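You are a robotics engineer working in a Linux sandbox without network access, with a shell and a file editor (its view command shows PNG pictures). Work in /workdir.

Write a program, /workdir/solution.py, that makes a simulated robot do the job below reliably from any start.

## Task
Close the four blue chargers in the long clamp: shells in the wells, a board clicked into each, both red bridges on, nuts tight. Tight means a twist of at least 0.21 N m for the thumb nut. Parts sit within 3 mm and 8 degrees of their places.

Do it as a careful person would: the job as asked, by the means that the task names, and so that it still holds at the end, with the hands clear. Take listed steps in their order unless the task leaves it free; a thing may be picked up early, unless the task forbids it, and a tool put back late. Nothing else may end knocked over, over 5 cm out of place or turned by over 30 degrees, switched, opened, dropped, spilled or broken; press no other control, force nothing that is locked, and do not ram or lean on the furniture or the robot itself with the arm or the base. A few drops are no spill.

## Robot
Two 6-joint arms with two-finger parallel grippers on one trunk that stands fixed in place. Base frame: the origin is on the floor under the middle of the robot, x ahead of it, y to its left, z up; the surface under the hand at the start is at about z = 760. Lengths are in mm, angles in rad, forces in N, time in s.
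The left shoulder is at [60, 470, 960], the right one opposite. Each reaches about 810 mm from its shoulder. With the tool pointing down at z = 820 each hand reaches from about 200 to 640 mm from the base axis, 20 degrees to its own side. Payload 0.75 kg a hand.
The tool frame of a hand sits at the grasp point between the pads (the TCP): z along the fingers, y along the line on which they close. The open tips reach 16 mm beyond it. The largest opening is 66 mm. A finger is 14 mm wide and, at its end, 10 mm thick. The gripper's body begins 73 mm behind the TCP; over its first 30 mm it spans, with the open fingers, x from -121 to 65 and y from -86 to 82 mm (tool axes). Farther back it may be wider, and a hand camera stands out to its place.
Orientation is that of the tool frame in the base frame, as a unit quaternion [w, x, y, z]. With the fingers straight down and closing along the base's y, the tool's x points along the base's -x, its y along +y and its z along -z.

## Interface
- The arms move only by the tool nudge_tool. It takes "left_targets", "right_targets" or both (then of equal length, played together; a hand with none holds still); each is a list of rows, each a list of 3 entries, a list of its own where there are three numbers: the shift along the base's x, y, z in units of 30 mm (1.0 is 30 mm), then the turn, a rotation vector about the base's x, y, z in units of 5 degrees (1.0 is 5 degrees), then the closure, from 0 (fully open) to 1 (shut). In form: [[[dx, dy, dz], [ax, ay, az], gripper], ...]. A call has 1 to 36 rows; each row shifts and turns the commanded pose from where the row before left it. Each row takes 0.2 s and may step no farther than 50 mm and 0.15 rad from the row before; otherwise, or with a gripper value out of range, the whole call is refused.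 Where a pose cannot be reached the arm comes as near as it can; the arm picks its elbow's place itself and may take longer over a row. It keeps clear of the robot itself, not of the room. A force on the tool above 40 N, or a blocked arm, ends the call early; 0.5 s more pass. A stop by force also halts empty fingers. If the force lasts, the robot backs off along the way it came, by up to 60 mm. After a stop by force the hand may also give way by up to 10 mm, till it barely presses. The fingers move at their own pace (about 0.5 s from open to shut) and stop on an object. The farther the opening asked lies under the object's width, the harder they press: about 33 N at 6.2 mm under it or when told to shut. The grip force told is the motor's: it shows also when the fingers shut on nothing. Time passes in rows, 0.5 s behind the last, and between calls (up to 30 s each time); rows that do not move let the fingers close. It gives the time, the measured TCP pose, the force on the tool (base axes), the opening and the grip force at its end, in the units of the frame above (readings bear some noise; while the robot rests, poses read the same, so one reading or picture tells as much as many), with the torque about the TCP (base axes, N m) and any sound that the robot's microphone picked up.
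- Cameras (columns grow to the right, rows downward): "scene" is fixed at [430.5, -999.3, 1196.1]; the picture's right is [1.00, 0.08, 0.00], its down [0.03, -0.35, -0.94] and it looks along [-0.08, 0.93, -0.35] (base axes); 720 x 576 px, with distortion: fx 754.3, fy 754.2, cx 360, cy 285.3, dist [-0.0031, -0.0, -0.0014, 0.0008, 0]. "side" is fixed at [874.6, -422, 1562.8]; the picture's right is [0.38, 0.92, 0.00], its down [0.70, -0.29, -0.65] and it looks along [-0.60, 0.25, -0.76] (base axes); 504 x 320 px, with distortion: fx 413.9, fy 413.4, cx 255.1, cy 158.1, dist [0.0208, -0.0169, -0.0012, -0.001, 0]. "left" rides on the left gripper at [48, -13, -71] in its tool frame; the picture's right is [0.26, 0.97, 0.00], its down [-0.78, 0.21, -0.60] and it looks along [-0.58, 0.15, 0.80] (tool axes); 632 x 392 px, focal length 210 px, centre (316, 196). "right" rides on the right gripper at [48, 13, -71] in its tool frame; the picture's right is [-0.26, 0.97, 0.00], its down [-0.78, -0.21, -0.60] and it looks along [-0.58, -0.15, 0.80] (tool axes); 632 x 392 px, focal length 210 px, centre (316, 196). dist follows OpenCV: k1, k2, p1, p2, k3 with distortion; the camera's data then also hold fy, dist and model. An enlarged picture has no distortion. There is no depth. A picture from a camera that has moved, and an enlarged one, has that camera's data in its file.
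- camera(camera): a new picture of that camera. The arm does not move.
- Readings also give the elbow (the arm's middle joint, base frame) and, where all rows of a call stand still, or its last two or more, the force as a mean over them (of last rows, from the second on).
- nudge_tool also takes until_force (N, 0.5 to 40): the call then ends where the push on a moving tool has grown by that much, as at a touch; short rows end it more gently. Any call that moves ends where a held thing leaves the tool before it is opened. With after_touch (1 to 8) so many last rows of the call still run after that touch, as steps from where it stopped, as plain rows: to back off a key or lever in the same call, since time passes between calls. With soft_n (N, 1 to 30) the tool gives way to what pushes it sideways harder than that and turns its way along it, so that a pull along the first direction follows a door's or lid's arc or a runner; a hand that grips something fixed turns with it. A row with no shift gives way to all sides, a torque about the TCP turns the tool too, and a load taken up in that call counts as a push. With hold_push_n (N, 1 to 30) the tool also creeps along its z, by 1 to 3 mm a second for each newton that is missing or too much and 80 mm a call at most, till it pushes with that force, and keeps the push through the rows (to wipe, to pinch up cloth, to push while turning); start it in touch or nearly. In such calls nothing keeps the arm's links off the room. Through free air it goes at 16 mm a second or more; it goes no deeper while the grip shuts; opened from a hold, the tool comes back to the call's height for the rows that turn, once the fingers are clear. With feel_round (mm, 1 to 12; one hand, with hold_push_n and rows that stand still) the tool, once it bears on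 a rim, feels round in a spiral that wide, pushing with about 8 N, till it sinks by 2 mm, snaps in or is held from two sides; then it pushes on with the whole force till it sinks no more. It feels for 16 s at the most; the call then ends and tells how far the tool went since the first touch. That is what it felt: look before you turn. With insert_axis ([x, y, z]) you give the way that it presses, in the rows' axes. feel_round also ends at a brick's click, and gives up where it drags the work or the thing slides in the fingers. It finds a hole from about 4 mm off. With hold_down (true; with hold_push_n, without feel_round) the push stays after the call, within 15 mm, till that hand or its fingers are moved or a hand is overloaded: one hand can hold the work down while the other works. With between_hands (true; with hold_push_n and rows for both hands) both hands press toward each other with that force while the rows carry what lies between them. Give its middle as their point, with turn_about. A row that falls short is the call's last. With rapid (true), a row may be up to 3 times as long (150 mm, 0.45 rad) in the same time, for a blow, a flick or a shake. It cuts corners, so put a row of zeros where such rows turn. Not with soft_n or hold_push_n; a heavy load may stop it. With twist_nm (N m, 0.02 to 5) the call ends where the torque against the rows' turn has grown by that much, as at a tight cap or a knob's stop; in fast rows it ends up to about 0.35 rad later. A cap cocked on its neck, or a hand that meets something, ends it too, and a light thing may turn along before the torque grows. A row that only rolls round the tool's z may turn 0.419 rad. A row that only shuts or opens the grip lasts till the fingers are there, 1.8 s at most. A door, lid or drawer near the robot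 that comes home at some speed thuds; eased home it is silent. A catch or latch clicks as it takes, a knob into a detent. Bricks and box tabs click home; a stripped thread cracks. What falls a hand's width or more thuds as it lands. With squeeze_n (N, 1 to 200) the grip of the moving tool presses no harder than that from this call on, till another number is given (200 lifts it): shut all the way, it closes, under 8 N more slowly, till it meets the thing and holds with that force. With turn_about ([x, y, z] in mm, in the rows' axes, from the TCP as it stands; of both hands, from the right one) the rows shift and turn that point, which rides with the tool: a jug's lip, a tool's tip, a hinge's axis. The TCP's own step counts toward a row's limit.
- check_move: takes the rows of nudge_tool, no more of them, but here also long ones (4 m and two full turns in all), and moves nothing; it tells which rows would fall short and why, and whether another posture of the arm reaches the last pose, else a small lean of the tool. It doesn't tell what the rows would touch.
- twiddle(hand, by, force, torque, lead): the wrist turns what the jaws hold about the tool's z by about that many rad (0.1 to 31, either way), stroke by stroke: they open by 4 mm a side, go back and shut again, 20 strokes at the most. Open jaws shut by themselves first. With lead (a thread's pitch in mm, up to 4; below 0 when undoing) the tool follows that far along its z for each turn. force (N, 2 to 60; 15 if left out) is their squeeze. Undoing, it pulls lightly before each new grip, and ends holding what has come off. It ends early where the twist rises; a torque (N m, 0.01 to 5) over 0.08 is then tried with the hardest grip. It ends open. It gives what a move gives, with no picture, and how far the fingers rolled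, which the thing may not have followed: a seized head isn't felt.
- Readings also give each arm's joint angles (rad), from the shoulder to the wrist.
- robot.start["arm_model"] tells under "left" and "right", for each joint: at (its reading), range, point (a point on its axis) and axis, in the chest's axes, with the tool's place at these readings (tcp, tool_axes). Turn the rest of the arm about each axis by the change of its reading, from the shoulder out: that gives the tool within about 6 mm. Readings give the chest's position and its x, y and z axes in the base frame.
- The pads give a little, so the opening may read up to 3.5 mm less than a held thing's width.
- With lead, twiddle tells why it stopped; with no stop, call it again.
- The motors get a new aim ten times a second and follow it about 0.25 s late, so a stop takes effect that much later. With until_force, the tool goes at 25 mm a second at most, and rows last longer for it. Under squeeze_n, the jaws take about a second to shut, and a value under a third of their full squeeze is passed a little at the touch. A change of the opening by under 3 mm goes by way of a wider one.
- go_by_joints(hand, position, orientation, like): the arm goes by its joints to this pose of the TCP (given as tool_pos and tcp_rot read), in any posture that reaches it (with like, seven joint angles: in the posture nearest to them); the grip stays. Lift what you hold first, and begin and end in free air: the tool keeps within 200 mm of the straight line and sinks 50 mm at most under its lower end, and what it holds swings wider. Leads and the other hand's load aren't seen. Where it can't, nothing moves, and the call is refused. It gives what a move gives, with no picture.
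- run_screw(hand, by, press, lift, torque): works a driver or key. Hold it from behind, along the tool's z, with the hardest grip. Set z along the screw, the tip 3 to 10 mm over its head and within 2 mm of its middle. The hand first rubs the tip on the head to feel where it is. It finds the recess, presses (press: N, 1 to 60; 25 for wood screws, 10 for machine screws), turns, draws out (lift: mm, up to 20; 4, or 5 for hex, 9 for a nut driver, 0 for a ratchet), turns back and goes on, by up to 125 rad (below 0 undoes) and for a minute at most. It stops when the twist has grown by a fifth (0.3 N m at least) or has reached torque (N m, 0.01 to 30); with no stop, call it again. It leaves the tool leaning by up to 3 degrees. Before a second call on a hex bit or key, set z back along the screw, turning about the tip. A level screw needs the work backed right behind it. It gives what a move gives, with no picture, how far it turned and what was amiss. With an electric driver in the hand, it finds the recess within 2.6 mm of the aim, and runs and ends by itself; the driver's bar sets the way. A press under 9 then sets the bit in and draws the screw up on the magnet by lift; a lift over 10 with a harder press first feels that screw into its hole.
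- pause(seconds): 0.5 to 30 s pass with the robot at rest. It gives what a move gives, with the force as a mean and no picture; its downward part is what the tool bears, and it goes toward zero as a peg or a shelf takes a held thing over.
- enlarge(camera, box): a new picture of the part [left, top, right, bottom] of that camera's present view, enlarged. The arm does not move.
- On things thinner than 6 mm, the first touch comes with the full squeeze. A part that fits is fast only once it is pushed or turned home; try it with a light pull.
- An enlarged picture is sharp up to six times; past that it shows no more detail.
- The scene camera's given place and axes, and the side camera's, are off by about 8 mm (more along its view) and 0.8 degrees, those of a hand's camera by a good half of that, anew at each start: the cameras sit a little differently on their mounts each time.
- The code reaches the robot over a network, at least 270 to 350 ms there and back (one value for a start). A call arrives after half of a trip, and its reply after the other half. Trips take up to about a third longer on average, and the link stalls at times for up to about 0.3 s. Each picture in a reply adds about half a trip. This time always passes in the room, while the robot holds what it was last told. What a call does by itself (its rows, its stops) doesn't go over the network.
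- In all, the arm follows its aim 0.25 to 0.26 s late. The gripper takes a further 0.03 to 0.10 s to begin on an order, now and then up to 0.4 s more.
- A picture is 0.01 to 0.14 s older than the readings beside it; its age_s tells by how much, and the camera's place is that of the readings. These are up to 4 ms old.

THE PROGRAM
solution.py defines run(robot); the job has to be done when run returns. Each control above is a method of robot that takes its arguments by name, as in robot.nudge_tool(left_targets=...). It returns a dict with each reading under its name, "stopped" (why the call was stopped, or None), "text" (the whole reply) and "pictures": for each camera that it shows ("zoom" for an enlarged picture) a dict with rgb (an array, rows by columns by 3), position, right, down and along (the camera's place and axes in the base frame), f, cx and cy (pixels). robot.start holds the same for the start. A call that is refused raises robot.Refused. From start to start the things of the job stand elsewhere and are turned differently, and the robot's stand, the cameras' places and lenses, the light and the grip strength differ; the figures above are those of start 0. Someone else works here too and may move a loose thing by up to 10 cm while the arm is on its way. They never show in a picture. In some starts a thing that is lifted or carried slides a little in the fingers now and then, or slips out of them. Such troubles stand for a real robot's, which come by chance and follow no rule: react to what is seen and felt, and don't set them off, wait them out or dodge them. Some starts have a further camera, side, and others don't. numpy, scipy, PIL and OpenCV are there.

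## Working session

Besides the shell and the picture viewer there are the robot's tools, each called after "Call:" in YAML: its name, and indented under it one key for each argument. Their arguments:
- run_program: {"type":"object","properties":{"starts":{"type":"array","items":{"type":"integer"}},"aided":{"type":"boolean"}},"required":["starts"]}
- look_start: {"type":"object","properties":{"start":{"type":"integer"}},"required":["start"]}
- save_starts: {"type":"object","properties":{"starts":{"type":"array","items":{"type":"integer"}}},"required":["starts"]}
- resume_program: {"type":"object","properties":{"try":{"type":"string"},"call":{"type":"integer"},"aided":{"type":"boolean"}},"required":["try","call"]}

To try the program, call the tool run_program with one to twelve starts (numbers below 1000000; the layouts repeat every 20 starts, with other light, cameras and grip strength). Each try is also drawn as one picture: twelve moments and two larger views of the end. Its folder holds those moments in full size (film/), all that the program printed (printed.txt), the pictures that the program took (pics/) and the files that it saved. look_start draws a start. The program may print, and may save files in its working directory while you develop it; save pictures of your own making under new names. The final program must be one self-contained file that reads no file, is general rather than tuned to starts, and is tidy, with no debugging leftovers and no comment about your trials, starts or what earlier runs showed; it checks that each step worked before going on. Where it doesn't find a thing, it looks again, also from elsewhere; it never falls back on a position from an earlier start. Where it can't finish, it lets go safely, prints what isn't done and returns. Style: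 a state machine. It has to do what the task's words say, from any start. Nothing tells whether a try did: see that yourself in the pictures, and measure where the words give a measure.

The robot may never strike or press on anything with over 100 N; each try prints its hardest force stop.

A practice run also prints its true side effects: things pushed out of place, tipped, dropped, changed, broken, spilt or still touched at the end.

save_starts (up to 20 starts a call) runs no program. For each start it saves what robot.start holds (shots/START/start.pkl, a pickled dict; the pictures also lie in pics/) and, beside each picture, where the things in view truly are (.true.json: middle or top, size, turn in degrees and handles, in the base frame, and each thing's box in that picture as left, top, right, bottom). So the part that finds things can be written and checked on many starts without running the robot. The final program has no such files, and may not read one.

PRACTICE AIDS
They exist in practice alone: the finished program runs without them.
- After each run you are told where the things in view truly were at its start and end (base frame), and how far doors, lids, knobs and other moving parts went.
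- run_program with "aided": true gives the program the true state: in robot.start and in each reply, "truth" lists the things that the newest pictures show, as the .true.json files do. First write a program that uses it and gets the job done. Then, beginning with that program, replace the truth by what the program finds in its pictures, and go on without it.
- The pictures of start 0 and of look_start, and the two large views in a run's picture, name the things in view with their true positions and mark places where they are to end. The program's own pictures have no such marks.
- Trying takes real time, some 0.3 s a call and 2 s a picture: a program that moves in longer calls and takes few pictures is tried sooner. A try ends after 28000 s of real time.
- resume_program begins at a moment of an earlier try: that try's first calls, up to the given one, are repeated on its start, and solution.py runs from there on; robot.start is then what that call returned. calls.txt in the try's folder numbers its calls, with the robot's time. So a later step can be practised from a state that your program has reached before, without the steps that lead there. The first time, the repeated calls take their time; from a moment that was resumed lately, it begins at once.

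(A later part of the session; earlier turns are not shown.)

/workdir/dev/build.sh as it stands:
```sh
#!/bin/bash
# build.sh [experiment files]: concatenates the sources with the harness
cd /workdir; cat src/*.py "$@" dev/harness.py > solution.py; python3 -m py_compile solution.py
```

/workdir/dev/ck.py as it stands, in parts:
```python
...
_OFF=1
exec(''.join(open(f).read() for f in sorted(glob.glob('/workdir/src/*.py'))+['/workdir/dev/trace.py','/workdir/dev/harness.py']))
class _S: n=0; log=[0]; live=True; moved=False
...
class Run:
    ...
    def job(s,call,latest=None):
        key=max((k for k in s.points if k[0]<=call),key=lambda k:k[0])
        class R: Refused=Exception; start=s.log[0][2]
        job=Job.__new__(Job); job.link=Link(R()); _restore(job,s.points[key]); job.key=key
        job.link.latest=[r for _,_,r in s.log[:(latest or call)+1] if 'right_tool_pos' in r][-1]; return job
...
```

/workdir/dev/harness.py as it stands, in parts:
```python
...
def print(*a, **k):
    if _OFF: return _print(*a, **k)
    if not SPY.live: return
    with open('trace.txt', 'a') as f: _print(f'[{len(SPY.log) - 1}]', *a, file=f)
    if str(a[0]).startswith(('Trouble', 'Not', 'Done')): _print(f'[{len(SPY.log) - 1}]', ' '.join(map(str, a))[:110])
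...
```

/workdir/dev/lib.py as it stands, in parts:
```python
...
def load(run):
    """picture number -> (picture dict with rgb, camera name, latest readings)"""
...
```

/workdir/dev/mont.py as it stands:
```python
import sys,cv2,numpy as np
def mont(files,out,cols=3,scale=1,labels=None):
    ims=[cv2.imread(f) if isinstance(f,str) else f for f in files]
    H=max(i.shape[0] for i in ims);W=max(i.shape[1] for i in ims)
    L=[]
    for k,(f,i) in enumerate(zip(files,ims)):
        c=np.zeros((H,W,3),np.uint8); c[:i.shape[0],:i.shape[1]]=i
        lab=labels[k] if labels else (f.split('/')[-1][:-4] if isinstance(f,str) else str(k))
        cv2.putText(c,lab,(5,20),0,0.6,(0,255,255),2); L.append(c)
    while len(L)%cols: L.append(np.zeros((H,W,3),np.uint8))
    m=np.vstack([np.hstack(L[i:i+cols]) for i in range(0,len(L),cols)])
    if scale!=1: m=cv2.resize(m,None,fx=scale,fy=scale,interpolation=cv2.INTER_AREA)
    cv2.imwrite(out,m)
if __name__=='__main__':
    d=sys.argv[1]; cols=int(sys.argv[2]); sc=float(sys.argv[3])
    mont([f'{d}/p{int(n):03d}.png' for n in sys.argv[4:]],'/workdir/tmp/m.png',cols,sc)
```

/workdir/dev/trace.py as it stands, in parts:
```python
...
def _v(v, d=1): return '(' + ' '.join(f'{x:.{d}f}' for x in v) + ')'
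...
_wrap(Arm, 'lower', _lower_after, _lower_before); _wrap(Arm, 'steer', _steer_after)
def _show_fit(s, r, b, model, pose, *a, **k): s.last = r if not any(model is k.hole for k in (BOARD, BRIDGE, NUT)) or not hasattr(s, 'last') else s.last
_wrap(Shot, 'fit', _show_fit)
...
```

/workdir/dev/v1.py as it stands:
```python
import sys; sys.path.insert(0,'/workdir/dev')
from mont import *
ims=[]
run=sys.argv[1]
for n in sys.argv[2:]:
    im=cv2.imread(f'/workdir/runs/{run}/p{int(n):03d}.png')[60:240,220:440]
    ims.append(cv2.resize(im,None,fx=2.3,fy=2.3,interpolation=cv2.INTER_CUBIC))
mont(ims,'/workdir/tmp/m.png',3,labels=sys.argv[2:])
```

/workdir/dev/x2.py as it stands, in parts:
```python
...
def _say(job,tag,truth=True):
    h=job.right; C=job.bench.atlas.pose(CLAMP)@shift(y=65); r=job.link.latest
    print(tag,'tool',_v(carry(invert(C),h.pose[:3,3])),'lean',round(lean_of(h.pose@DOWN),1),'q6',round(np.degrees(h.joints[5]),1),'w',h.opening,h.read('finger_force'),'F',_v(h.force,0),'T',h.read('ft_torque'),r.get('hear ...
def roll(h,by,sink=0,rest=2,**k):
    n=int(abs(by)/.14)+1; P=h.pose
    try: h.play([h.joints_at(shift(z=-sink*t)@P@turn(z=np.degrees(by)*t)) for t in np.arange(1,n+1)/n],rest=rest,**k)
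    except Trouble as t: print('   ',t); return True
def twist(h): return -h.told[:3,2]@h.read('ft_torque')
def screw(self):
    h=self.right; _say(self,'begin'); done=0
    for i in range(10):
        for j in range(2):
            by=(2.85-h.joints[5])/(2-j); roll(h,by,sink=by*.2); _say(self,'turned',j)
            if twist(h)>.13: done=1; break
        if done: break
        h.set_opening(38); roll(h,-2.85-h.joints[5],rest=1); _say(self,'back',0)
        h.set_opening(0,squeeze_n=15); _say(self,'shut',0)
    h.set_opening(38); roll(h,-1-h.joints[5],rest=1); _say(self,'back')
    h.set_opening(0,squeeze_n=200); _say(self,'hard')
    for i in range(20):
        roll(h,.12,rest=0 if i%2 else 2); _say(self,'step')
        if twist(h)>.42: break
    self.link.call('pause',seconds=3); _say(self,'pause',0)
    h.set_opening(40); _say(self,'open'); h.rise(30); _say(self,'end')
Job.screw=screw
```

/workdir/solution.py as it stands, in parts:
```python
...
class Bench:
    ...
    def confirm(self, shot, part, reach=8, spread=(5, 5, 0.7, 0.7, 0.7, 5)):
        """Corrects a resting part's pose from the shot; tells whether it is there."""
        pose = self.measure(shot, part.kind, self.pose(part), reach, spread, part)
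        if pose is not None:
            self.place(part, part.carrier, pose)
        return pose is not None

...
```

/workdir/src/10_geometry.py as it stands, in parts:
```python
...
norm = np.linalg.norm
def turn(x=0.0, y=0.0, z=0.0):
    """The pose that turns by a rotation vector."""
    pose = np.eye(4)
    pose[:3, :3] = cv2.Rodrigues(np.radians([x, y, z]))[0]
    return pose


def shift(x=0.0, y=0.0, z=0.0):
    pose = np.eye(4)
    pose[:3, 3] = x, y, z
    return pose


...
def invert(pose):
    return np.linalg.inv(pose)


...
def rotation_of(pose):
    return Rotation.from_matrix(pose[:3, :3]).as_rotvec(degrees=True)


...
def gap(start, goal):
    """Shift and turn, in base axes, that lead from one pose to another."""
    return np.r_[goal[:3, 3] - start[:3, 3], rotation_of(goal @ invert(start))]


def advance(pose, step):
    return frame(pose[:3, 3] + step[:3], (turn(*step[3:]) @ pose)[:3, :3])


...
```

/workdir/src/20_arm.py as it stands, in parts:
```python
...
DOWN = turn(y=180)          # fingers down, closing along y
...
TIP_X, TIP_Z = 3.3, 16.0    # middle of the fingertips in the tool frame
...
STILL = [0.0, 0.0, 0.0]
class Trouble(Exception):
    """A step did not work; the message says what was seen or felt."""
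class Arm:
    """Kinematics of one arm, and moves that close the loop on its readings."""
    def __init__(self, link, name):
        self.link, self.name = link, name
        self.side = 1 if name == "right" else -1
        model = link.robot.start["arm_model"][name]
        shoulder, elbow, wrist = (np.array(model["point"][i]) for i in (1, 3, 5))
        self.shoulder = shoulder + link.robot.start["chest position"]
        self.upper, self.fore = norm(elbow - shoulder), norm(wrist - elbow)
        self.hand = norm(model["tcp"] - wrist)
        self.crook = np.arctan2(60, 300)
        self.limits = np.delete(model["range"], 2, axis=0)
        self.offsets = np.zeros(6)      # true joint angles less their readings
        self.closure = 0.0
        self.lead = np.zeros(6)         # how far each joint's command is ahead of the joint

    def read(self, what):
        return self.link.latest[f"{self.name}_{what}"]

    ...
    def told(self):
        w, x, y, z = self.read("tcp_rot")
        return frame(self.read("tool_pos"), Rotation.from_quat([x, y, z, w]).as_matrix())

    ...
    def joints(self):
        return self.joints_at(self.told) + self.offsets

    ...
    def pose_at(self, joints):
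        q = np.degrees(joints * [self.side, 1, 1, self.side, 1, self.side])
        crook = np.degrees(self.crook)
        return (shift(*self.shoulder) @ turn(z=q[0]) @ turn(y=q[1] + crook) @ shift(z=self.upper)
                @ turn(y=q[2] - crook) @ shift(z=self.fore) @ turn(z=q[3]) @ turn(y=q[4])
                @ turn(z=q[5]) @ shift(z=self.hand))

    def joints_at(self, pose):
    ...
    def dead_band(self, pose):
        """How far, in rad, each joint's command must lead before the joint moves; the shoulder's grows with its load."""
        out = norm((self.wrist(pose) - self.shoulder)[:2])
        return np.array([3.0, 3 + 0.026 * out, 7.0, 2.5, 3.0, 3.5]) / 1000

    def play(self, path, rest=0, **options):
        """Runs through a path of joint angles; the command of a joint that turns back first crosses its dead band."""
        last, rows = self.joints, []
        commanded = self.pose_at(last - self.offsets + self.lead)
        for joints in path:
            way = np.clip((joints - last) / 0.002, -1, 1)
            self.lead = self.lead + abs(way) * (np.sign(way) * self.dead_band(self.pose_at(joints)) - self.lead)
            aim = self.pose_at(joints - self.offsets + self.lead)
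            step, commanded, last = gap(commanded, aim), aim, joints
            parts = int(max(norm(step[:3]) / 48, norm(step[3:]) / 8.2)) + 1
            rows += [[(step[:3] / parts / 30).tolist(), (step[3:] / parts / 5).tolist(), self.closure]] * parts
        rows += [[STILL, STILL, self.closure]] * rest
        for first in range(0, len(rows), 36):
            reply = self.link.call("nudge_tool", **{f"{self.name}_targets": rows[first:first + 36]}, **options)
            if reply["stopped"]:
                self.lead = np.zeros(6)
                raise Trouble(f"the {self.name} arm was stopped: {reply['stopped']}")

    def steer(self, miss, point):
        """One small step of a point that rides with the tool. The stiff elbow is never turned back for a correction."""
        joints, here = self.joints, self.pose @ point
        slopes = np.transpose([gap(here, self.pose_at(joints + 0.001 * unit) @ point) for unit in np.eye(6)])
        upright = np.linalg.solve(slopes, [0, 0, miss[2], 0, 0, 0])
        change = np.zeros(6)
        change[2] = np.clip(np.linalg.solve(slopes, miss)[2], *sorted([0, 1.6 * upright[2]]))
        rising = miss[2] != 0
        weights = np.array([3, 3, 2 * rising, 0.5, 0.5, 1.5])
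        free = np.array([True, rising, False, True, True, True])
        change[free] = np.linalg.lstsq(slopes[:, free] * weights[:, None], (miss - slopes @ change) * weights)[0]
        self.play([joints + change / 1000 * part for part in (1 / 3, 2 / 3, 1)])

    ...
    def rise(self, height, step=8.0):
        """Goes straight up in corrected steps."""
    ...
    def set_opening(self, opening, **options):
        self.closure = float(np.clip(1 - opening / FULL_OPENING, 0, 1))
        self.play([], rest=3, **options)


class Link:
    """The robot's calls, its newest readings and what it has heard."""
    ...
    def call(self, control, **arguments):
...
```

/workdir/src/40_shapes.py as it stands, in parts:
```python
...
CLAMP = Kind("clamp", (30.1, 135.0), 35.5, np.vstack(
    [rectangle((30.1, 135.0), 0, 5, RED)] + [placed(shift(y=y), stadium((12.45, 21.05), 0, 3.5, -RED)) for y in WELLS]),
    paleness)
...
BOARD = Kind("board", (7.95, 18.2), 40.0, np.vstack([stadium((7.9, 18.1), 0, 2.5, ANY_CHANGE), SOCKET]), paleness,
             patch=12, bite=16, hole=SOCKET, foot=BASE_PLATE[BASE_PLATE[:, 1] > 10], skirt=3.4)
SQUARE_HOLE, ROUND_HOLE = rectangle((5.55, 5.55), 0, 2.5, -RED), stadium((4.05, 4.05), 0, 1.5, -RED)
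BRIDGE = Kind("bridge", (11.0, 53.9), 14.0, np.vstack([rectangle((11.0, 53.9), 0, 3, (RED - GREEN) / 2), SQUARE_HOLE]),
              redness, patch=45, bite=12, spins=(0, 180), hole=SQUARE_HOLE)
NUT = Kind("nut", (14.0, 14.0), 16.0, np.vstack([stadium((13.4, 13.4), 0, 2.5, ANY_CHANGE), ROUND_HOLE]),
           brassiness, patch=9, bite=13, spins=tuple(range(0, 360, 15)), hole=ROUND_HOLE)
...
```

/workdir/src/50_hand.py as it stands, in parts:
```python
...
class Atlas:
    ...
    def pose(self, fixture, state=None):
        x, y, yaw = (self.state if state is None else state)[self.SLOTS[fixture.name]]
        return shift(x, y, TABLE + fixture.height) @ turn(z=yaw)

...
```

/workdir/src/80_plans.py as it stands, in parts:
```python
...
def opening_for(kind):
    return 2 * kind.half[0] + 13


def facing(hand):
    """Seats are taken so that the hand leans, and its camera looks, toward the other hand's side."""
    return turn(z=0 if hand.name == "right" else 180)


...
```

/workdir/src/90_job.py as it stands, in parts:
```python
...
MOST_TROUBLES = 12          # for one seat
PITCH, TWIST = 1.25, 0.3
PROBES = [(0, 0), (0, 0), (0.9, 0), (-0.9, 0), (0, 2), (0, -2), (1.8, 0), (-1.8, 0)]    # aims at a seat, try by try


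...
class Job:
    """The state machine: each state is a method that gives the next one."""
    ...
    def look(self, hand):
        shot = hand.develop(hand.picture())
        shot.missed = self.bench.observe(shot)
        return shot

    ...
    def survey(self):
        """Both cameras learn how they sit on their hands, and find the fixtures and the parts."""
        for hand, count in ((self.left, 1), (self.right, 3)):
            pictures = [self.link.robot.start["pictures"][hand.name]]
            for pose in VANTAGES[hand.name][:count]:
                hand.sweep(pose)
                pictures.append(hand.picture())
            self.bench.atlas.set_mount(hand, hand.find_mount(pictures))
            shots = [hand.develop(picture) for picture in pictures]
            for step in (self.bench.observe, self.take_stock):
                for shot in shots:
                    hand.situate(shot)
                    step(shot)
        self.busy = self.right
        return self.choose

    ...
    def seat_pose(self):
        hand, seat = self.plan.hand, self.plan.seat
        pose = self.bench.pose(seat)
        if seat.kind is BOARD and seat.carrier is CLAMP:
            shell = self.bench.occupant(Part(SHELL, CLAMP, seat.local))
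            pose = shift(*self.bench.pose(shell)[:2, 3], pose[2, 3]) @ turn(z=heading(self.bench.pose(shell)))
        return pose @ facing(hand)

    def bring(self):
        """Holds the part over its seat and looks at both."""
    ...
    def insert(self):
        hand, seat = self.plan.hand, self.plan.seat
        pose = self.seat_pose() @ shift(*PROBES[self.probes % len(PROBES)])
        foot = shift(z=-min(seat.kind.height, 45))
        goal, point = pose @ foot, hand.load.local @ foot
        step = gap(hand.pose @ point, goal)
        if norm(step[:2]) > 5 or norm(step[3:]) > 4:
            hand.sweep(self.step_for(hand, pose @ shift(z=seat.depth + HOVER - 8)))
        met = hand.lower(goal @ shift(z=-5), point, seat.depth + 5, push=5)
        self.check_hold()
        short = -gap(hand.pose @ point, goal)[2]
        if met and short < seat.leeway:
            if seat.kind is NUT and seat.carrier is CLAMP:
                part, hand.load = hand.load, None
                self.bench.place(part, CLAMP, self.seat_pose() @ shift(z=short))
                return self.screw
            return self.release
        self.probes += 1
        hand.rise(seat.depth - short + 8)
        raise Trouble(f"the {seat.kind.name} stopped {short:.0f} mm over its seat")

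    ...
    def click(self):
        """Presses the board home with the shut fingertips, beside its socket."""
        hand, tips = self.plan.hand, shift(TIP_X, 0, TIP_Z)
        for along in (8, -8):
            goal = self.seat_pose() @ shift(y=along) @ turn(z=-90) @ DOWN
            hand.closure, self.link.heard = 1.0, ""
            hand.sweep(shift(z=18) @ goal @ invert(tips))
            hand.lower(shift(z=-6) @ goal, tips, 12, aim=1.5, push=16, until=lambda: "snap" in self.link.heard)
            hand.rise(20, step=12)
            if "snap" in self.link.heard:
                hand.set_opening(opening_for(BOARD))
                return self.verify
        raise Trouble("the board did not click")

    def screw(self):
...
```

View /workdir/tmp/m.png

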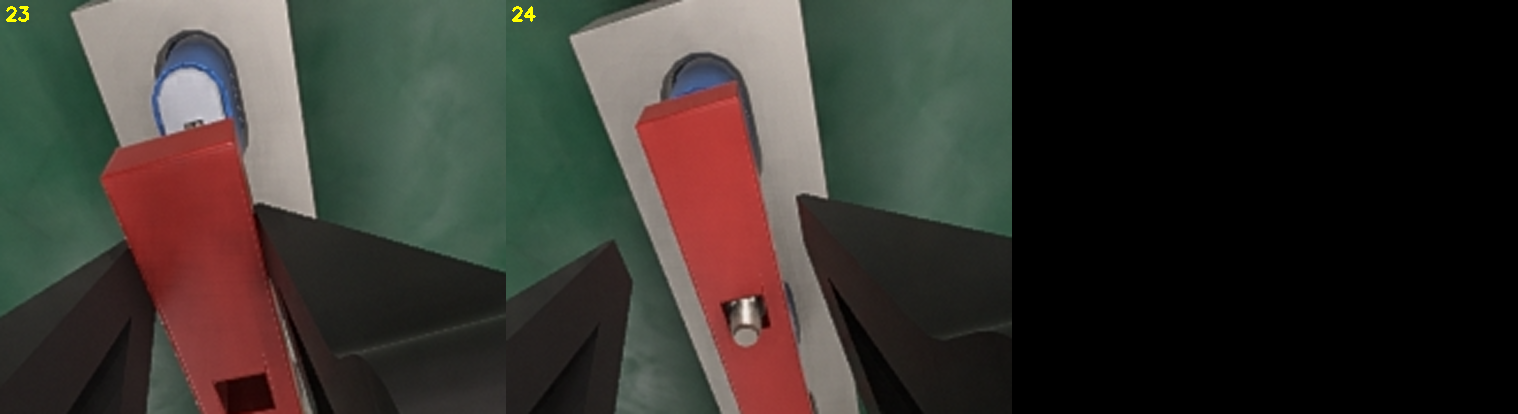

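```bash
cd /workdir; cat > dev/v14.py <<'E'
exec(open('/workdir/dev/ck.py').read())
r=Run(sys.argv[1]); every=int(sys.argv[2])
class R: Refused=Exception; start=r.log[0][2]
link=Link(R()); H={n:Arm(link,n) for n in('right','left')}; cmd={n:h.told for n,h in H.items()}; k=0
for i,(n,a,rep) in enumerate(r.log[1:],1):
    if 'right_tool_pos' not in rep: continue
    link.latest=rep
    for name,h in H.items():
        rows=a.get(name+'_targets')
        if n=='twiddle' and name=='right': cmd[name]=h.told
        if not rows: continue
        for row in rows: cmd[name]=advance(cmd[name],np.r_[np.array(row[0])*30,np.array(row[1])*5])
        if rep['stopped']: cmd[name]=h.told; print(i,'stop')
        k+=1
        if k%every==0 or i<8 or len(rows)>20: print(i,name[0],len(rows),_v((h.joints_at(cmd[name])-h.joints_at(h.told))*1000,0),_v(gap(h.told,cmd[name])),'q6 %.1f'%h.joints[5])
E
python3 dev/v14.py 023_start136 25 | head -60
```

```text
1 l 10 (1 -18 28 -7 -13 -5) (-3.4 3.7 -3.2 0.2 -0.3 -0.3) q6 0.4
3 r 6 (-2 11 -12 -5 4 -6) (3.2 0.0 -1.0 -0.3 -0.0 0.2) q6 0.3
5 r 6 (3 14 -31 -10 13 1) (2.4 0.7 1.5 -0.5 -0.4 0.0) q6 0.2
7 r 15 (0 -23 -7 9 -1 4) (-0.7 2.0 12.8 1.5 -1.1 -0.2) q6 1.7
26 r 29 (-7 18 -3 21 -10 -16) (1.1 1.5 -6.1 0.8 0.7 -0.1) q6 2.0
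31 r 3 (-8 17 -5 19 -16 -16) (3.0 1.2 -5.3 0.9 0.1 -0.2) q6 2.0
58 r 3 (-6 4 -12 22 -12 -16) (2.7 4.1 1.2 1.7 0.2 0.3) q6 2.4
62 r 29 (-11 15 -5 25 -8 -28) (2.2 0.8 -4.6 1.0 0.6 0.2) q6 2.1
86 r 3 (-8 10 -4 23 -11 -19) (1.3 1.8 -3.9 1.0 0.7 0.1) q6 2.5
97 r 26 (-7 13 -2 20 -11 -18) (1.3 1.7 -4.6 0.9 0.5 0.1) q6 2.0
112 r 3 (-5 15 -5 22 -10 -23) (1.1 2.2 -4.9 0.9 0.5 0.3) q6 2.0
139 r 3 (-3 -6 3 20 -18 -5) (0.3 4.1 2.2 1.6 0.2 -0.2) q6 2.5
146 r 25 (-5 9 4 18 -17 -14) (0.6 1.7 -5.0 0.9 0.4 0.1) q6 2.1
165 r 3 (-8 17 -5 26 -9 -23) (0.4 1.5 -6.3 0.9 0.9 -0.0) q6 2.2
184 r 36 (12 -1 0 -19 -20 8) (1.1 4.4 0.2 0.4 -1.5 0.6) q6 -1.1
185 r 25 (-3 -5 23 13 -42 -10) (-0.6 1.0 -3.7 1.5 0.0 0.1) q6 -2.8
192 r 3 (-3 0 11 12 -38 -12) (1.3 3.3 -2.7 1.6 -0.2 0.1) q6 -2.9
199 r 36 (6 -27 2 -19 -5 23) (1.7 0.8 11.3 0.6 -2.0 -0.5) q6 -0.3
200 r 30 (-8 17 -10 19 1 -14) (1.9 1.3 -4.0 0.7 0.8 -0.1) q6 2.0
218 r 3 (-4 12 -3 15 -7 -16) (0.4 1.4 -4.2 0.5 0.5 0.2) q6 2.1
240 r 21 (-7 4 8 17 -14 -14) (-0.3 0.0 -3.8 0.8 0.4 -0.1) q6 2.1
246 r 3 (-3 12 -6 14 -1 -11) (0.4 1.4 -3.5 0.4 0.6 -0.0) q6 2.1
253 r 36 (7 -22 28 4 -41 -14) (-2.0 3.5 1.8 1.3 -1.4 1.3) q6 -2.0
256 r 23 (10 8 -11 -16 5 26) (1.5 2.4 -0.1 -0.8 -0.6 -0.4) q6 -0.0
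257 r 23 (-5 -2 9 15 -13 -2) (-0.8 0.4 -1.8 0.8 0.1 -0.6) q6 2.8
260 r 36 (16 -25 30 12 -27 -15) (-6.9 6.3 2.4 1.3 -0.5 1.6) q6 -2.0
261 stop
263 r 22 (5 -8 25 19 -46 5) (-2.4 5.6 -4.0 1.8 -0.8 -0.2) q6 0.0
264 r 22 (12 7 10 -1 -16 20) (-3.3 3.9 -5.6 -0.1 -0.2 -0.2) q6 2.8
267 stop
267 r 36 (0 0 0 0 0 0) (0.0 0.0 0.0 -0.0 -0.0 -0.0) q6 -0.2
273 r 36 (-2 -21 29 -11 -30 4) (0.2 -2.4 2.2 0.5 -1.2 0.4) q6 -2.0
276 r 23 (-1 7 -3 -7 -8 15) (2.5 -0.3 -2.6 -0.1 -0.6 -0.6) q6 -0.0
277 r 23 (-6 -9 22 3 -35 9) (1.2 -1.0 -2.9 1.0 -0.9 -0.4) q6 2.8
280 r 36 (-1 -31 35 -11 -29 7) (-0.2 -3.0 4.8 0.5 -1.4 0.3) q6 -2.0
283 r 23 (-3 2 3 -3 -7 7) (1.2 -1.2 -1.5 -0.0 -0.4 -0.3) q6 -0.0
284 r 23 (-5 -15 24 5 -34 8) (0.8 -0.6 -0.9 1.2 -1.0 -0.3) q6 2.8
287 stop
287 r 36 (0 0 0 0 0 0) (0.0 0.0 0.0 -0.0 0.0 -0.0) q6 -1.4
293 stop
293 r 36 (0 0 0 0 0 0) (0.0 0.0 0.0 0.0 0.0 -0.0) q6 -1.0
299 r 36 (-33 -26 26 -35 -1 -49) (11.7 -18.8 9.8 -1.2 0.3 1.2) q6 -2.0
302 r 23 (-7 -19 10 6 -22 -28) (3.6 0.5 4.3 1.6 -0.0 1.2) q6 -0.1
303 r 23 (0 -21 38 -2 -39 -20) (0.3 -0.9 -1.0 1.0 0.0 1.7) q6 2.8
306 stop
306 r 36 (0 0 0 0 0 0) (0.0 0.0 0.0 -0.0 -0.0 0.0) q6 -0.2
312 r 36 (11 -40 72 -11 -56 3) (-2.3 0.5 0.6 0.7 -1.0 1.9) q6 -2.0
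348 r 3 (-11 2 17 12 -18 9) (0.9 -4.6 -7.0 0.4 0.3 -0.8) q6 0.8
```

```bash
cd /workdir; cat > dev/v15.py <<'E'
exec(open('/workdir/dev/ck.py').read())
# fit: rotation of (tracked command vs told) = base-fixed sag + tool-fixed offset
for run in sys.argv[1:]:
  r=Run(run)
  class R: Refused=Exception; start=r.log[0][2]
  link=Link(R()); h=Arm(link,'right'); cmd=h.told; c0=cmd; A=[];b=[];W=[]
  for i,(n,a,rep) in enumerate(r.log[1:],1):
    if 'right_tool_pos' not in rep: continue
    link.latest=rep; rows=a.get('right_targets')
    if n=='twiddle' or rows and rep['stopped']: break
    if not rows: continue
    for row in rows: cmd=advance(cmd,np.r_[np.array(row[0])*30,np.array(row[1])*5])
    e=gap(h.told,cmd)[3:5]; q=h.joints_at(h.told); Y=turn(z=np.degrees(q[0]))[:2,:2]
    A.append(np.c_[Y,cmd[:2,:2]]); b.append(e); W.append(q[5])
  W=np.array(W); w=np.array([1/np.sqrt((abs(W-x)<.4).sum()) for x in W]); A=np.array(A)*w[:,None,None]; b=np.array(b)*w[:,None]
  x=np.linalg.lstsq(A.reshape(-1,4),b.ravel())[0]; res=(A@x-b)/w[:,None]
  print(run,i,'sag',x[:2],'tool-fixed',x[2:],'start off nominal',rotation_of(invert(DOWN)@c0),'pos',c0[:3,3],'res',res.std(0),'q6 range',W.min().round(1),W.max().round(1))
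E
python3 dev/v15.py 023_start136 023_start123 023_start133 022_start10{0,1,3,4,5}
```

```text
023_start136 261 sag [ 0.12 -0.92] tool-fixed [0.83 0.46] start off nominal [ 0.46  0.34 -0.11] pos [ 295.3 -195.6 1125.8] res [0.66 0.78] q6 range -2.9 2.8
023_start123 482 sag [-0.06 -0.91] tool-fixed [0.25 1.18] start off nominal [-0.    0.57 -0.11] pos [ 413.7 -325.  1058.7] res [0.43 0.82] q6 range -1.2 2.8
023_start133 320 sag [-0.21 -1.15] tool-fixed [0.43 1.01] start off nominal [ 0.46  0.34 -0.11] pos [ 292.  -200.4 1116.2] res [0.62 0.78] q6 range 0.2 2.6
022_start100 572 sag [ 0.02 -1.16] tool-fixed [0.57 0.88] start off nominal [ 0.34  0.34 -0.11] pos [ 363.3 -323.9 1119. ] res [0.53 0.9 ] q6 range 0.2 2.5
022_start101 818 sag [ 0.03 -1.16] tool-fixed [0.96 0.85] start off nominal [ 0.46  0.57 -0.11] pos [ 331.  -126.1 1008.2] res [0.73 0.74] q6 range 0.2 2.9
022_start103 546 sag [-0.02 -0.79] tool-fixed [0.08 0.96] start off nominal [-0.11  0.34  0.  ] pos [ 351.3 -394.7 1114.9] res [0.49 0.72] q6 range -1.1 2.9
022_start104 703 sag [-0.14 -0.93] tool-fixed [0.83 0.95] start off nominal [ 0.46  0.23 -0.  ] pos [ 309.1 -173.8 1103.1] res [0.68 0.94] q6 range 0.2 2.5
022_start105 738 sag [ 0.04 -1.48] tool-fixed [1.25 0.41] start off nominal [ 0.57  0.34 -0.11] pos [ 341.9  -91.  1007. ] res [0.68 0.79] q6 range -2.8 2.5
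```

```bash
cd /workdir; cat > dev/x3.py <<'E'
def main(robot):
    link=Link(robot); h=Arm(link,'right'); C={'measured':h.told,'nominal':shift(*h.told[:3,3])@DOWN}
    def rows(steps,rest=1):
        R=[[(s[:3]/30).tolist(),(s[3:]/5).tolist(),0.4] for s in steps]+[[STILL,STILL,0.4]]*rest
        for s in steps:
            for k in C: C[k]=advance(C[k],s)
        return link.call('nudge_tool',right_targets=R)
    def test(k):
        axis=C[k][:3,2].copy(); out=[]; q0=h.joints; P0=h.told
        for to in (0,-1.4,-2.8,-1.4,0,1.4,2.8,0,-2.8,0,2.0):
            by=np.degrees(to-h.joints[5]); n=int(abs(by)/8.2)+1
            rows([np.r_[0,0,0,axis*by/n]]*n); out.append(f'{to}:'+_v((h.joints-q0)[:5]*1000,0)+_v(h.told[:3,3]-P0[:3,3]))
        print(k,*out,sep='\n   ') if 0 else [print(k,o) for o in out]
    goal=shift(410,-250,900)@turn(z=-90)@DOWN
    rows([gap(h.told,goal)/14]*14); rows([np.r_[0,0,2.,0,0,0]]*3)
    test('measured'); test('nominal')
    P=h.told; q=Rotation.from_matrix(P[:3,:3]).as_quat()
    r=link.call('go_by_joints',hand='right',position=P[:3,3].tolist(),orientation=[q[3],*q[:3]]); print('gbj',_v(gap(P,h.told)),r['t'],r['text'][:300])
    C['gbj']=P; print('offs',*[_v(rotation_of(invert(P)@c),2) for c in C.values()]); test('gbj')
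    axis=C['gbj'][:3,2]
    for by in (-23,-23):
        r=rows([np.r_[0,0,0,axis*by]]*5); print('fast',h.joints,r['t'])
def _v(v, d=1): return '(' + ' '.join(f'{x:.{d}f}' for x in v) + ')'
E
dev/build.sh dev/x3.py
```

```text
(no output)
```

Call:
run_program:
  starts: [136]

```text
start 136: the program ran to its end; ended at 136 s after 38 calls; force stops 0; side effects: none; picture: runs/024_start136/film.png
truly, at the start (base frame, mm): blue shell middle [436.0, 102.0, 793.0], turned -92.0 degrees; blue shell middle [434.0, 42.0, 793.0], turned -92.0 degrees; blue shell middle [432.0, -18.0, 793.0], turned -92.0 degrees; blue shell middle [430.0, -78.0, 793.0], turned -92.0 degrees; red bridge middle [283.0, -53.0, 767.0], turned -136.0 degrees; red bridge middle [322.0, -158.0, 767.0], turned -165.0 degrees; tested board middle [382.0, 104.0, 791.0], turned -92.0 degrees; tested board middle [380.0, 44.0, 791.0], turned -92.0 degrees; tested board middle [378.0, -16.0, 791.0], turned -92.0 degrees; tested board middle [376.0, -76.0, 791.0], turned -92.0 degrees; thumb nut middle [270.0, -230.0, 768.0], turned -104.0 degrees; thumb nut middle [460.0, -270.0, 768.0], turned 122.0 degrees; grey kit tray middle [406.0, 13.0, 774.0], turned -92.0 degrees; test button middle [544.0, 72.0, 787.0], slid to -0.0 (shut 0.0, open 3.0); tester power button middle [544.0, 25.0, 787.0], slid to -0.0 (shut 0.0, open 3.0); usb test plug middle [503.0, -25.0, 764.0], turned -90.0 degrees
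truly, at the end (base frame, mm): blue shell middle [436.0, 102.0, 793.0], turned -92.0 degrees; blue shell middle [434.0, 42.0, 793.0], turned -92.0 degrees; blue shell middle [432.0, -18.0, 793.0], turned -92.0 degrees; blue shell middle [430.0, -78.0, 793.0], turned -92.0 degrees; red bridge middle [283.0, -53.0, 767.0], turned -136.0 degrees; red bridge middle [322.0, -158.0, 767.0], turned -165.0 degrees; tested board middle [382.0, 104.0, 791.0], turned -92.0 degrees; tested board middle [380.0, 44.0, 791.0], turned -92.0 degrees; tested board middle [378.0, -16.0, 791.0], turned -92.0 degrees; tested board middle [376.0, -76.0, 791.0], turned -92.0 degrees; thumb nut middle [270.0, -230.0, 768.0], turned -104.0 degrees; thumb nut middle [460.0, -270.0, 768.0], turned 122.0 degrees; fitted charger board middle [591.0, -216.0, 770.0], turned -50.0 degrees; charger middle [600.0, -208.0, 770.0], turned -50.0 degrees; fitted charger board middle [567.0, -114.0, 770.0], turned -105.0 degrees; charger middle [578.0, -117.0, 770.0], turned -105.0 degrees
truly, parts that move: test button slides from 0 (shut) to 3 (open) mm: -0 at the start, -0 to -0 on the way, -0 at the end; tester power button slides from 0 (shut) to 3 (open) mm: -0 at the start, -0 to -0 on the way, -0 at the end
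real time 87 calls 38 pics 4
```

```bash
cd /workdir; cat runs/024_start136/trace.txt | cut -c1-250
```

```text
[13] measured 0:(-14 -1 5 27 -4)(0.1 -1.2 -0.9)
[13] measured -1.4:(-16 -0 -4 26 15)(-0.5 -2.6 1.1)
[13] measured -2.8:(-6 4 -13 2 28)(-0.1 -2.5 2.3)
[13] measured -1.4:(-14 4 -13 26 24)(-0.1 -1.1 2.2)
[13] measured 0:(-16 3 1 26 -8)(2.1 -1.0 -1.4)
[13] measured 1.4:(-8 4 2 6 -12)(2.4 -1.2 -2.3)
[13] measured 2.8:(-4 4 -7 -3 15)(0.3 -2.3 0.3)
[13] measured 0:(-15 3 7 28 -5)(-0.8 -1.6 -3.0)
[13] measured -2.8:(-4 4 -13 2 27)(-0.4 -1.9 1.9)
[13] measured 0:(-18 4 -3 30 -5)(2.3 -0.6 -0.9)
[13] measured 2.0:(-6 2 7 -0 -12)(1.2 -2.1 -2.9)
[24] nominal 0:(1 0 -1 7 4)(-1.2 1.1 0.2)
[24] nominal -1.4:(-3 1 -6 9 17)(-1.3 -0.4 1.4)
[24] nominal -2.8:(1 0 -9 4 20)(-1.4 0.5 2.5)
[24] nominal -1.4:(-3 -1 -9 9 19)(-1.0 0.1 2.7)
[24] nominal 0:(-2 -0 -9 6 8)(0.8 1.0 2.4)
[24] nominal 1.4:(2 -2 -5 -3 1)(1.2 1.2 2.1)
[24] nominal 2.8:(4 0 -9 -6 15)(-0.5 0.4 2.2)
[24] nominal 0:(-1 -0 -6 6 7)(0.0 0.9 1.7)
[24] nominal -2.8:(1 1 -9 0 21)(-1.4 -0.1 2.3)
[24] nominal 0:(-2 -1 -8 6 8)(0.7 0.9 2.5)
[24] nominal 2.0:(2 -1 -4 -3 6)(-0.1 0.3 1.6)
[25] gbj (0.1 0.2 -1.3 -0.2 0.1 -0.3) 90.3 t: 90.3
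left_tool_pos: [343.6, 85.3, 1026.7]
left_tcp_rot: [-0.006, -0.001, 1.0, 0.003]
left_contact_force: [-0.7, 0.3, -0.4]
left_ft_torque: [-0.01, -0.05, -0.03]
left_width: 66.1
left_finger_force: 0.0
left_joint angles: [0.932, 0.44, 0.0, 1.065, 0.007, 1.651, 0.934]
left_elbow: [167.9, 324.0, 120
[25] offs (-0.39 1.10 0.13) (-0.85 0.76 0.25) (0.00 -0.00 -0.00)
[36] gbj 0:(-1 1 4 4 -2)(-1.2 -0.3 -1.8)
[36] gbj -1.4:(-2 3 4 3 -1)(-1.1 -0.9 -2.5)
[36] gbj -2.8:(-1 4 5 2 -0)(-1.4 -1.0 -2.8)
[36] gbj -1.4:(-0 5 4 3 2)(-1.9 -0.7 -3.0)
[36] gbj 0:(-1 5 6 1 0)(-1.9 -1.2 -3.5)
[36] gbj 1.4:(-0 5 8 -0 -3)(-1.8 -1.3 -4.1)
[36] gbj 2.8:(-1 5 9 1 -5)(-1.9 -1.3 -4.5)
[36] gbj 0:(-0 6 9 -1 -3)(-2.1 -1.6 -4.7)
[36] gbj -2.8:(-0 7 8 0 -1)(-2.4 -1.6 -4.9)
[36] gbj 0:(-0 6 9 2 -2)(-2.5 -1.4 -4.8)
[36] gbj 2.0:(-1 8 6 2 1)(-2.3 -1.6 -4.8)
[37] fast [ 0.57  0.29  1.73 -0.01  1.14  0.  ] 134.2
[38] fast [ 0.56  0.29  1.73 -0.01  1.14 -2.  ] 136.3
```

```bash
cd /workdir; python3 - <<'E'
import pickle
log=pickle.load(open('/workdir/runs/023_start133/log.pkl','rb'))
for i,(n,k,r) in enumerate(log):
    if r.get('heard') or 'snap' in r.get('text',''): print(i,n,r.get('heard'))
for i in list(range(139,146))+list(range(151,160)):
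    n,k,r=log[i]; print(i,n,r['t'],r['right_tool_pos'],r['right_contact_force'],r['right_width'],[l for l in r['text'].split('\n') if not l.startswith(('left','right','chest','t:'))])
E
grep -h "snap" runs/022_start*/trace.txt | sed -E 's/.*(\[[^]]*\] \[[^]]*\] \[[^]]*snap\]).*/\1/' | head -50; python3 dev/v1.py 023_start133 15 17 19
```

```text
139 nudge_tool 231.9 [410.6, -250.8, 841.1] [-0.5, 0.2, 1.8] 15.8 []
140 nudge_tool 233.4 [411.0, -251.6, 837.7] [0.0, -0.3, 2.2] 15.8 []
141 nudge_tool 234.9 [410.9, -251.2, 836.8] [-0.6, 0.5, 9.6] 15.8 []
142 nudge_tool 236.6 [410.0, -250.4, 833.6] [-3.0, -1.5, 0.9] 28.8 []
143 nudge_tool 238.2 [410.4, -250.0, 843.4] [-1.0, 0.0, -4.5] 28.8 []
144 nudge_tool 239.7 [410.4, -250.1, 855.4] [-0.8, 0.4, -4.0] 28.8 []
145 nudge_tool 241.2 [410.3, -250.1, 867.4] [-0.3, 0.2, -4.1] 28.8 []
151 nudge_tool 249.9 [408.5, -247.1, 843.3] [-2.6, -1.3, 1.1] 0.0 []
152 nudge_tool 251.4 [410.3, -246.0, 842.2] [1.3, 1.6, 1.9] 0.0 []
153 nudge_tool 252.9 [411.2, -245.4, 840.9] [1.1, 0.6, 6.5] 0.0 []
154 nudge_tool 254.6 [411.6, -245.4, 839.9] [-0.8, 0.4, 13.7] 0.0 []
155 nudge_tool 256.1 [411.5, -245.5, 839.8] [-2.4, -1.3, 14.0] 0.0 []
156 nudge_tool 257.8 [411.8, -245.2, 839.7] [-6.5, -3.0, 17.5] 0.0 []
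157 nudge_tool 259.3 [411.9, -245.0, 839.7] [-4.4, -1.1, 21.9] 0.0 []
158 nudge_tool 260.8 [410.7, -245.9, 842.1] [-2.6, -1.4, -1.9] 0.0 []
159 nudge_tool 262.3 [409.3, -246.6, 846.5] [-0.1, -1.1, -3.7] 0.0 []
[-0.3 0.2 z7.6 F4] [0.5 0.1 z6.2 F7] [0.5 0.2 z5.4 F12 snap]
[0.2 1.1 z9.4 F2] [1.1 -0.5 z6.5 F5] [1.0 -0.3 z5.3 F7 snap]
[0.4 0.2 z7.3 F2] [1.1 0.3 z6.7 F6] [1.0 -0.0 z5.4 F10 snap]
[-0.8 0.3 z6.6 F4] [0.1 0.5 z6.1 F6] [-0.1 0.7 z5.2 F9 snap]
[0.2 0.7 z7.2 F3] [0.2 0.7 z5.0 F6] [-0.1 0.4 z3.7 F7 snap]
[-1.5 -1.4 z5.6 F2] [0.2 -0.8 z5.1 F7] [0.0 -1.0 z4.3 F7 snap]
[0.0 -0.6 z6.1 F3] [0.5 -0.7 z5.3 F6] [0.6 -0.5 z4.3 F15 snap]
[0.7 0.1 z5.5 F3] [0.9 0.0 z4.9 F4] [0.6 0.4 z3.8 F6 snap]
[0.7 -0.3 z6.9 F2] [0.9 -0.4 z4.7 F6] [1.0 -0.4 z3.8 F10 snap]
[-0.0 1.0 z6.7 F4] [0.5 1.3 z4.8 F5] [0.2 0.9 z3.5 F13 snap]
[-0.0 0.1 z6.8 F2] [0.5 0.4 z4.5 F5] [0.8 0.2 z3.2 F9 snap]
[-0.1 -0.1 z5.4 F2] [-0.3 -0.2 z4.8 F6] [0.6 0.3 z3.9 F9 snap]
[0.5 1.0 z7.7 F2] [1.1 0.7 z5.4 F5] [1.7 0.2 z4.2 F8 snap]
[-0.6 -0.9 z6.9 F2] [-0.2 -0.7 z5.3 F6] [0.1 -0.9 z4.4 F8 snap]
[-0.7 -0.5 z6.5 F3] [0.5 -0.5 z5.4 F5] [1.2 -0.0 z4.5 F7 snap]
[-1.0 -1.0 z7.7 F2] [-0.1 -0.3 z5.4 F2] [0.1 -0.4 z4.0 F9 snap]
[0.1 0.0 z7.9 F3] [0.1 -0.1 z5.5 F5] [0.5 0.3 z4.2 F9 snap]
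[0.3 -0.3 z7.5 F2] [0.0 -0.5 z5.4 F4] [-0.1 -0.6 z4.5 F8 snap]
[-0.4 0.2 z10.2 F3] [-0.3 0.2 z6.3 F3] [-0.5 0.0 z5.2 F6 snap]
[-0.1 -0.7 z6.6 F2] [-0.2 -0.4 z5.0 F5] [0.9 -0.3 z4.1 F12 snap]
[0.6 -0.6 z6.2 F2] [1.4 -0.8 z5.7 F4] [1.9 -0.4 z5.2 F5 snap]
[0.5 0.4 z9.1 F1] [1.4 -0.4 z6.1 F2] [1.2 -0.4 z5.2 F5 snap]
[-0.1 0.4 z9.0 F3] [0.2 0.7 z6.4 F1] [0.3 0.5 z5.0 F9 snap]
[0.5 -0.1 z8.5 F3] [0.8 0.5 z6.6 F2] [1.2 0.6 z5.4 F6 snap]
[-0.4 -0.6 z7.5 F1] [-0.9 -0.8 z5.9 F2] [-0.6 -0.4 z3.8 F10 snap]
[-0.5 -0.9 z6.5 F3] [0.1 -0.4 z5.5 F4] [0.4 -0.3 z4.3 F9 snap]
[0.8 -0.3 z7.0 F3] [1.0 -0.1 z5.3 F6] [1.2 -0.2 z4.0 F13 snap]
[0.5 -0.5 z5.0 F4] [0.6 -0.2 z4.8 F5] [1.3 -0.2 z4.2 F8 snap]
[-0.0 -0.5 z9.8 F3] [0.2 -0.2 z7.1 F3] [0.7 -0.2 z5.9 F6 snap]
[0.7 1.2 z9.7 F4] [0.0 0.8 z7.9 F6] [0.0 1.0 z7.1 F9 snap]
[-0.4 0.3 z9.1 F4] [0.2 0.5 z7.3 F5] [0.9 0.7 z6.2 F11 snap]
[1.0 0.7 z8.7 F3] [0.6 0.4 z6.5 F5] [0.7 0.3 z5.5 F6 snap]
[0.8 0.1 z6.9 F2] [0.8 0.0 z5.8 F6] [0.7 0.5 z4.6 F8 snap]
[-0.5 -0.4 z9.4 F2] [-1.0 -0.7 z6.0 F2] [0.1 -0.3 z5.0 F5 snap]
[1.4 -0.3 z6.1 F4] [1.6 -0.3 z5.8 F7] [2.5 0.0 z4.8 F13 snap]
[-0.3 0.0 z7.1 F3] [-1.0 -0.3 z4.7 F3] [-0.4 0.0 z3.6 F6 snap]
[0.4 0.1 z10.7 F3] [-1.1 -0.3 z6.0 F3] [-0.7 -0.5 z5.2 F10 snap]
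[0.2 -0.9 z9.1 F2] [-0.5 -1.2 z5.9 F4] [0.2 -0.7 z5.1 F6 snap]
[0.5 -0.3 z10.3 F3] [-0.4 -0.4 z6.5 F2] [0.8 -0.2 z5.4 F7 snap]
[-0.9 -0.9 z6.8 F1] [-0.3 -0.9 z5.5 F6] [-0.7 -0.3 z4.6 F8 snap]
[0.1 -1.3 z6.4 F2] [0.4 -1.1 z5.6 F6] [0.5 -0.7 z4.5 F12 snap]
[-0.0 -0.8 z6.6 F4] [0.3 -0.6 z6.3 F8] [0.6 -0.7 z5.4 F15 snap]
[0.2 -0.3 z9.8 F3] [0.2 0.0 z6.6 F3] [0.7 -0.1 z5.3 F7 snap]
[-0.4 0.2 z6.4 F2] [1.1 1.2 z5.4 F6] [1.1 1.4 z4.2 F11 snap]
[-0.2 -0.9 z7.4 F4] [0.5 -0.3 z5.8 F5] [0.8 -0.3 z4.8 F9 snap]
[-0.6 -0.3 z7.4 F3] [-0.1 0.1 z5.5 F6] [0.1 0.1 z4.3 F10 snap]
[0.1 0.1 z7.5 F2] [0.8 0.3 z5.8 F8] [1.3 0.4 z4.8 F13 snap]
[0.2 -0.2 z6.5 F1] [0.1 0.0 z5.5 F4] [0.9 0.3 z4.9 F5 snap]
```

View /workdir/tmp/m.png

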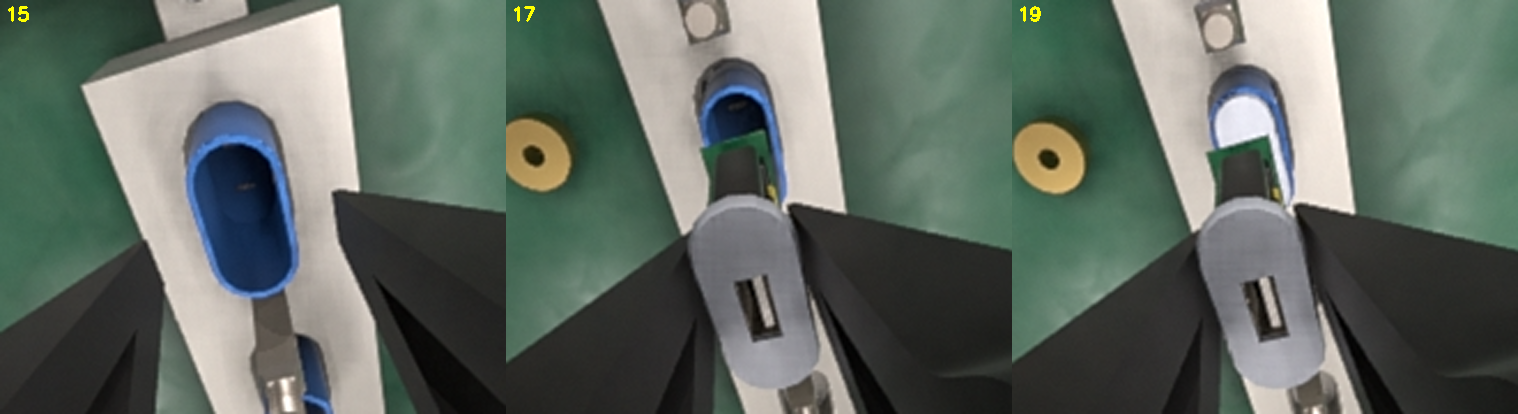

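```bash
cd /workdir; python3 - <<'E'
p='src/20_arm.py'; s=open(p).read()
a=s.index("    def play(self"); b=s.index("    def steer(self")
s=s[:a]+'''    def send(self, commands, rest=0, **options):
        """Commands a path of joint readings, then stands still for some rows."""
        rows = []
        for command in commands:
            step, self.command = gap(self.pose_at(self.command), self.pose_at(command)), command
            parts = int(max(norm(step[:3]) / 48, norm(step[3:]) / 8.5)) + 1
            rows += [[(step[:3] / parts / 30).tolist(), (step[3:] / parts / 5).tolist(), self.closure]] * parts
        rows += [[STILL, STILL, self.closure]] * rest
        for first in range(0, len(rows), 36):
            reply = self.link.call("nudge_tool", **{f"{self.name}_targets": rows[first:first + 36]}, **options)
            if reply["stopped"]:
                self.command, self.lead = self.joints_at(self.told), np.zeros(6)
                raise Trouble(f"the {self.name} arm was stopped: {reply['stopped']}")

    def take_command(self):
        """Sets the command to the present pose, so that it is exactly known from here on."""
        self.command, self.lead = self.joints_at(self.told), np.zeros(6)
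        self.link.call("go_by_joints", hand=self.name, position=self.read("tool_pos"),
                       orientation=self.read("tcp_rot"), like=self.read("joint angles"))

    def play(self, path, rest=0, **options):
        """Runs through a path of joint angles; the command of a joint that turns back first crosses its dead band."""
        last, commands = self.joints, []
        sag = self.command - self.lead - last
        for joints in path:
            way, last = np.clip((joints - last) / 0.002, -1, 1), joints
            self.lead = self.lead + abs(way) * (np.sign(way) * self.dead_band(self.pose_at(joints)) - self.lead)
            commands.append(joints + sag + self.lead)
        self.send(commands, rest, **options)

    def roll(self, angle, nudge=STILL, **options):
        """Turns the last joint to an angle, while the tool's command shifts by the nudge."""
        change = self.joints_at(shift(*nudge) @ self.pose_at(self.command)) - self.command
        change[5] = angle - self.command[5]
        count = int(abs(change[5]) / 0.147) + 1
        self.send(self.command + np.outer(np.arange(1, count + 1) / count, change), **options)

'''+s[b:]
s=s.replace('''        self.lead = np.zeros(6)         # how far each joint's command is ahead of the joint
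''','''        self.command = self.joints_at(self.told)
        self.lead = np.zeros(6)         # how far each joint's command is ahead for the sake of its friction
''')
open(p,'w').write(s)
p='src/40_shapes.py'; s=open(p).read()
s=s.replace("spins=(0, 180), hole=SQUARE_HOLE)","spins=(0, 180))")
open(p,'w').write(s)
p='src/90_job.py'; s=open(p).read()
s=s.replace('''            if "snap" in self.link.heard:
                hand.set_opening(opening_for(BOARD))
                return self.verify
        raise Trouble("the board did not click")
''','''            if "snap" in self.link.heard:
                break
        hand.set_opening(opening_for(BOARD))
        return self.verify
''')
s=s.replace('''            pictures = [self.link.robot.start["pictures"][hand.name]]
''','''            pictures = [self.link.robot.start["pictures"][hand.name]]
            hand.take_command()
''')
s=s.replace('''        return pose @ facing(hand)

    def bring''','''        if seat.kind is NUT and seat.carrier is CLAMP:
            return pose @ turn(z=np.degrees(hand.joints_at(pose @ self.plan.grip)[5] + STROKE))
        return pose @ facing(hand)

    def bring''')
s=s.replace("PITCH, TWIST = 1.25, 0.3\n","PITCH, TWIST = 1.25, 0.3\nSTROKE = 2.6                # rad that the last joint turns to either side\n")
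open(p,'w').write(s)
p='dev/trace.py'; s=open(p).read()
s=s.replace("for k in (BOARD, BRIDGE, NUT))","for k in (BOARD, NUT))")
open(p,'w').write(s)
E
python3 - <<'E'
exec(open('/workdir/dev/ck.py').read())
r=Run('022_start103'); job=r.job(545); h=job.right
job.plan=job.plan; P=job.seat_pose()@job.plan.grip; print(job.plan.seat.kind.name,h.joints_at(P))
E
```

```text
nut [ 0.4   0.28  1.91  0.    0.95 -2.6 ]
```

```bash
cd /workdir; python3 - <<'E'
s=open('dev/x2.py').read()
a=s.index("def roll(h")
s=s[:a]+'''def twist(h): return -h.told[:3,2]@h.read('ft_torque')
def screw(self):
    h=self.right; nut=self.plan.part; _say(self,'begin')
    miss=lambda: gap(h.pose,self.bench.atlas.pose(CLAMP)@shift(0,65,nut.local[2,3]-11+TIP_Z))[:3]
    def back(to):
        h.set_opening(42); shot=self.look(h); self.bench.confirm(shot,nut,3,(1,1,3,1,1,.1))
        h.roll(to); _say(self,'back',0)
        for _ in range(3):
            if norm(miss()*[1,1,.7])<2.5: break
            h.roll(to+1.3,miss()*.8); h.roll(to); _say(self,'again',0)
    nudge=h.told[:3,3]+[0,0,3]-h.pose_at(h.command)[:3,3]
    for i in range(10):
        h.roll(STROKE,nudge); _say(self,'turned')
        if twist(h)>.12 and nut.local[2,3]<61: break
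        back(-STROKE); nudge=miss()*.7-[0,0,1]
        h.set_opening(0,squeeze_n=12); _say(self,'shut',0)
    back(-1.5)
    h.set_opening(0,squeeze_n=200); _say(self,'hard')
    for i in range(26):
        h.roll(h.command[5]+.12,rest=0 if i%2 else 2); _say(self,'step')
        if twist(h)>.42: break
    self.link.call('pause',seconds=3); _say(self,'pause',0)
    h.set_opening(40); _say(self,'open'); h.rise(30); _say(self,'end')
Job.screw=screw
'''
open('dev/x2.py','w').write(s)
E
dev/build.sh dev/x2.py dev/trace.py
```

```text
(no output)
```

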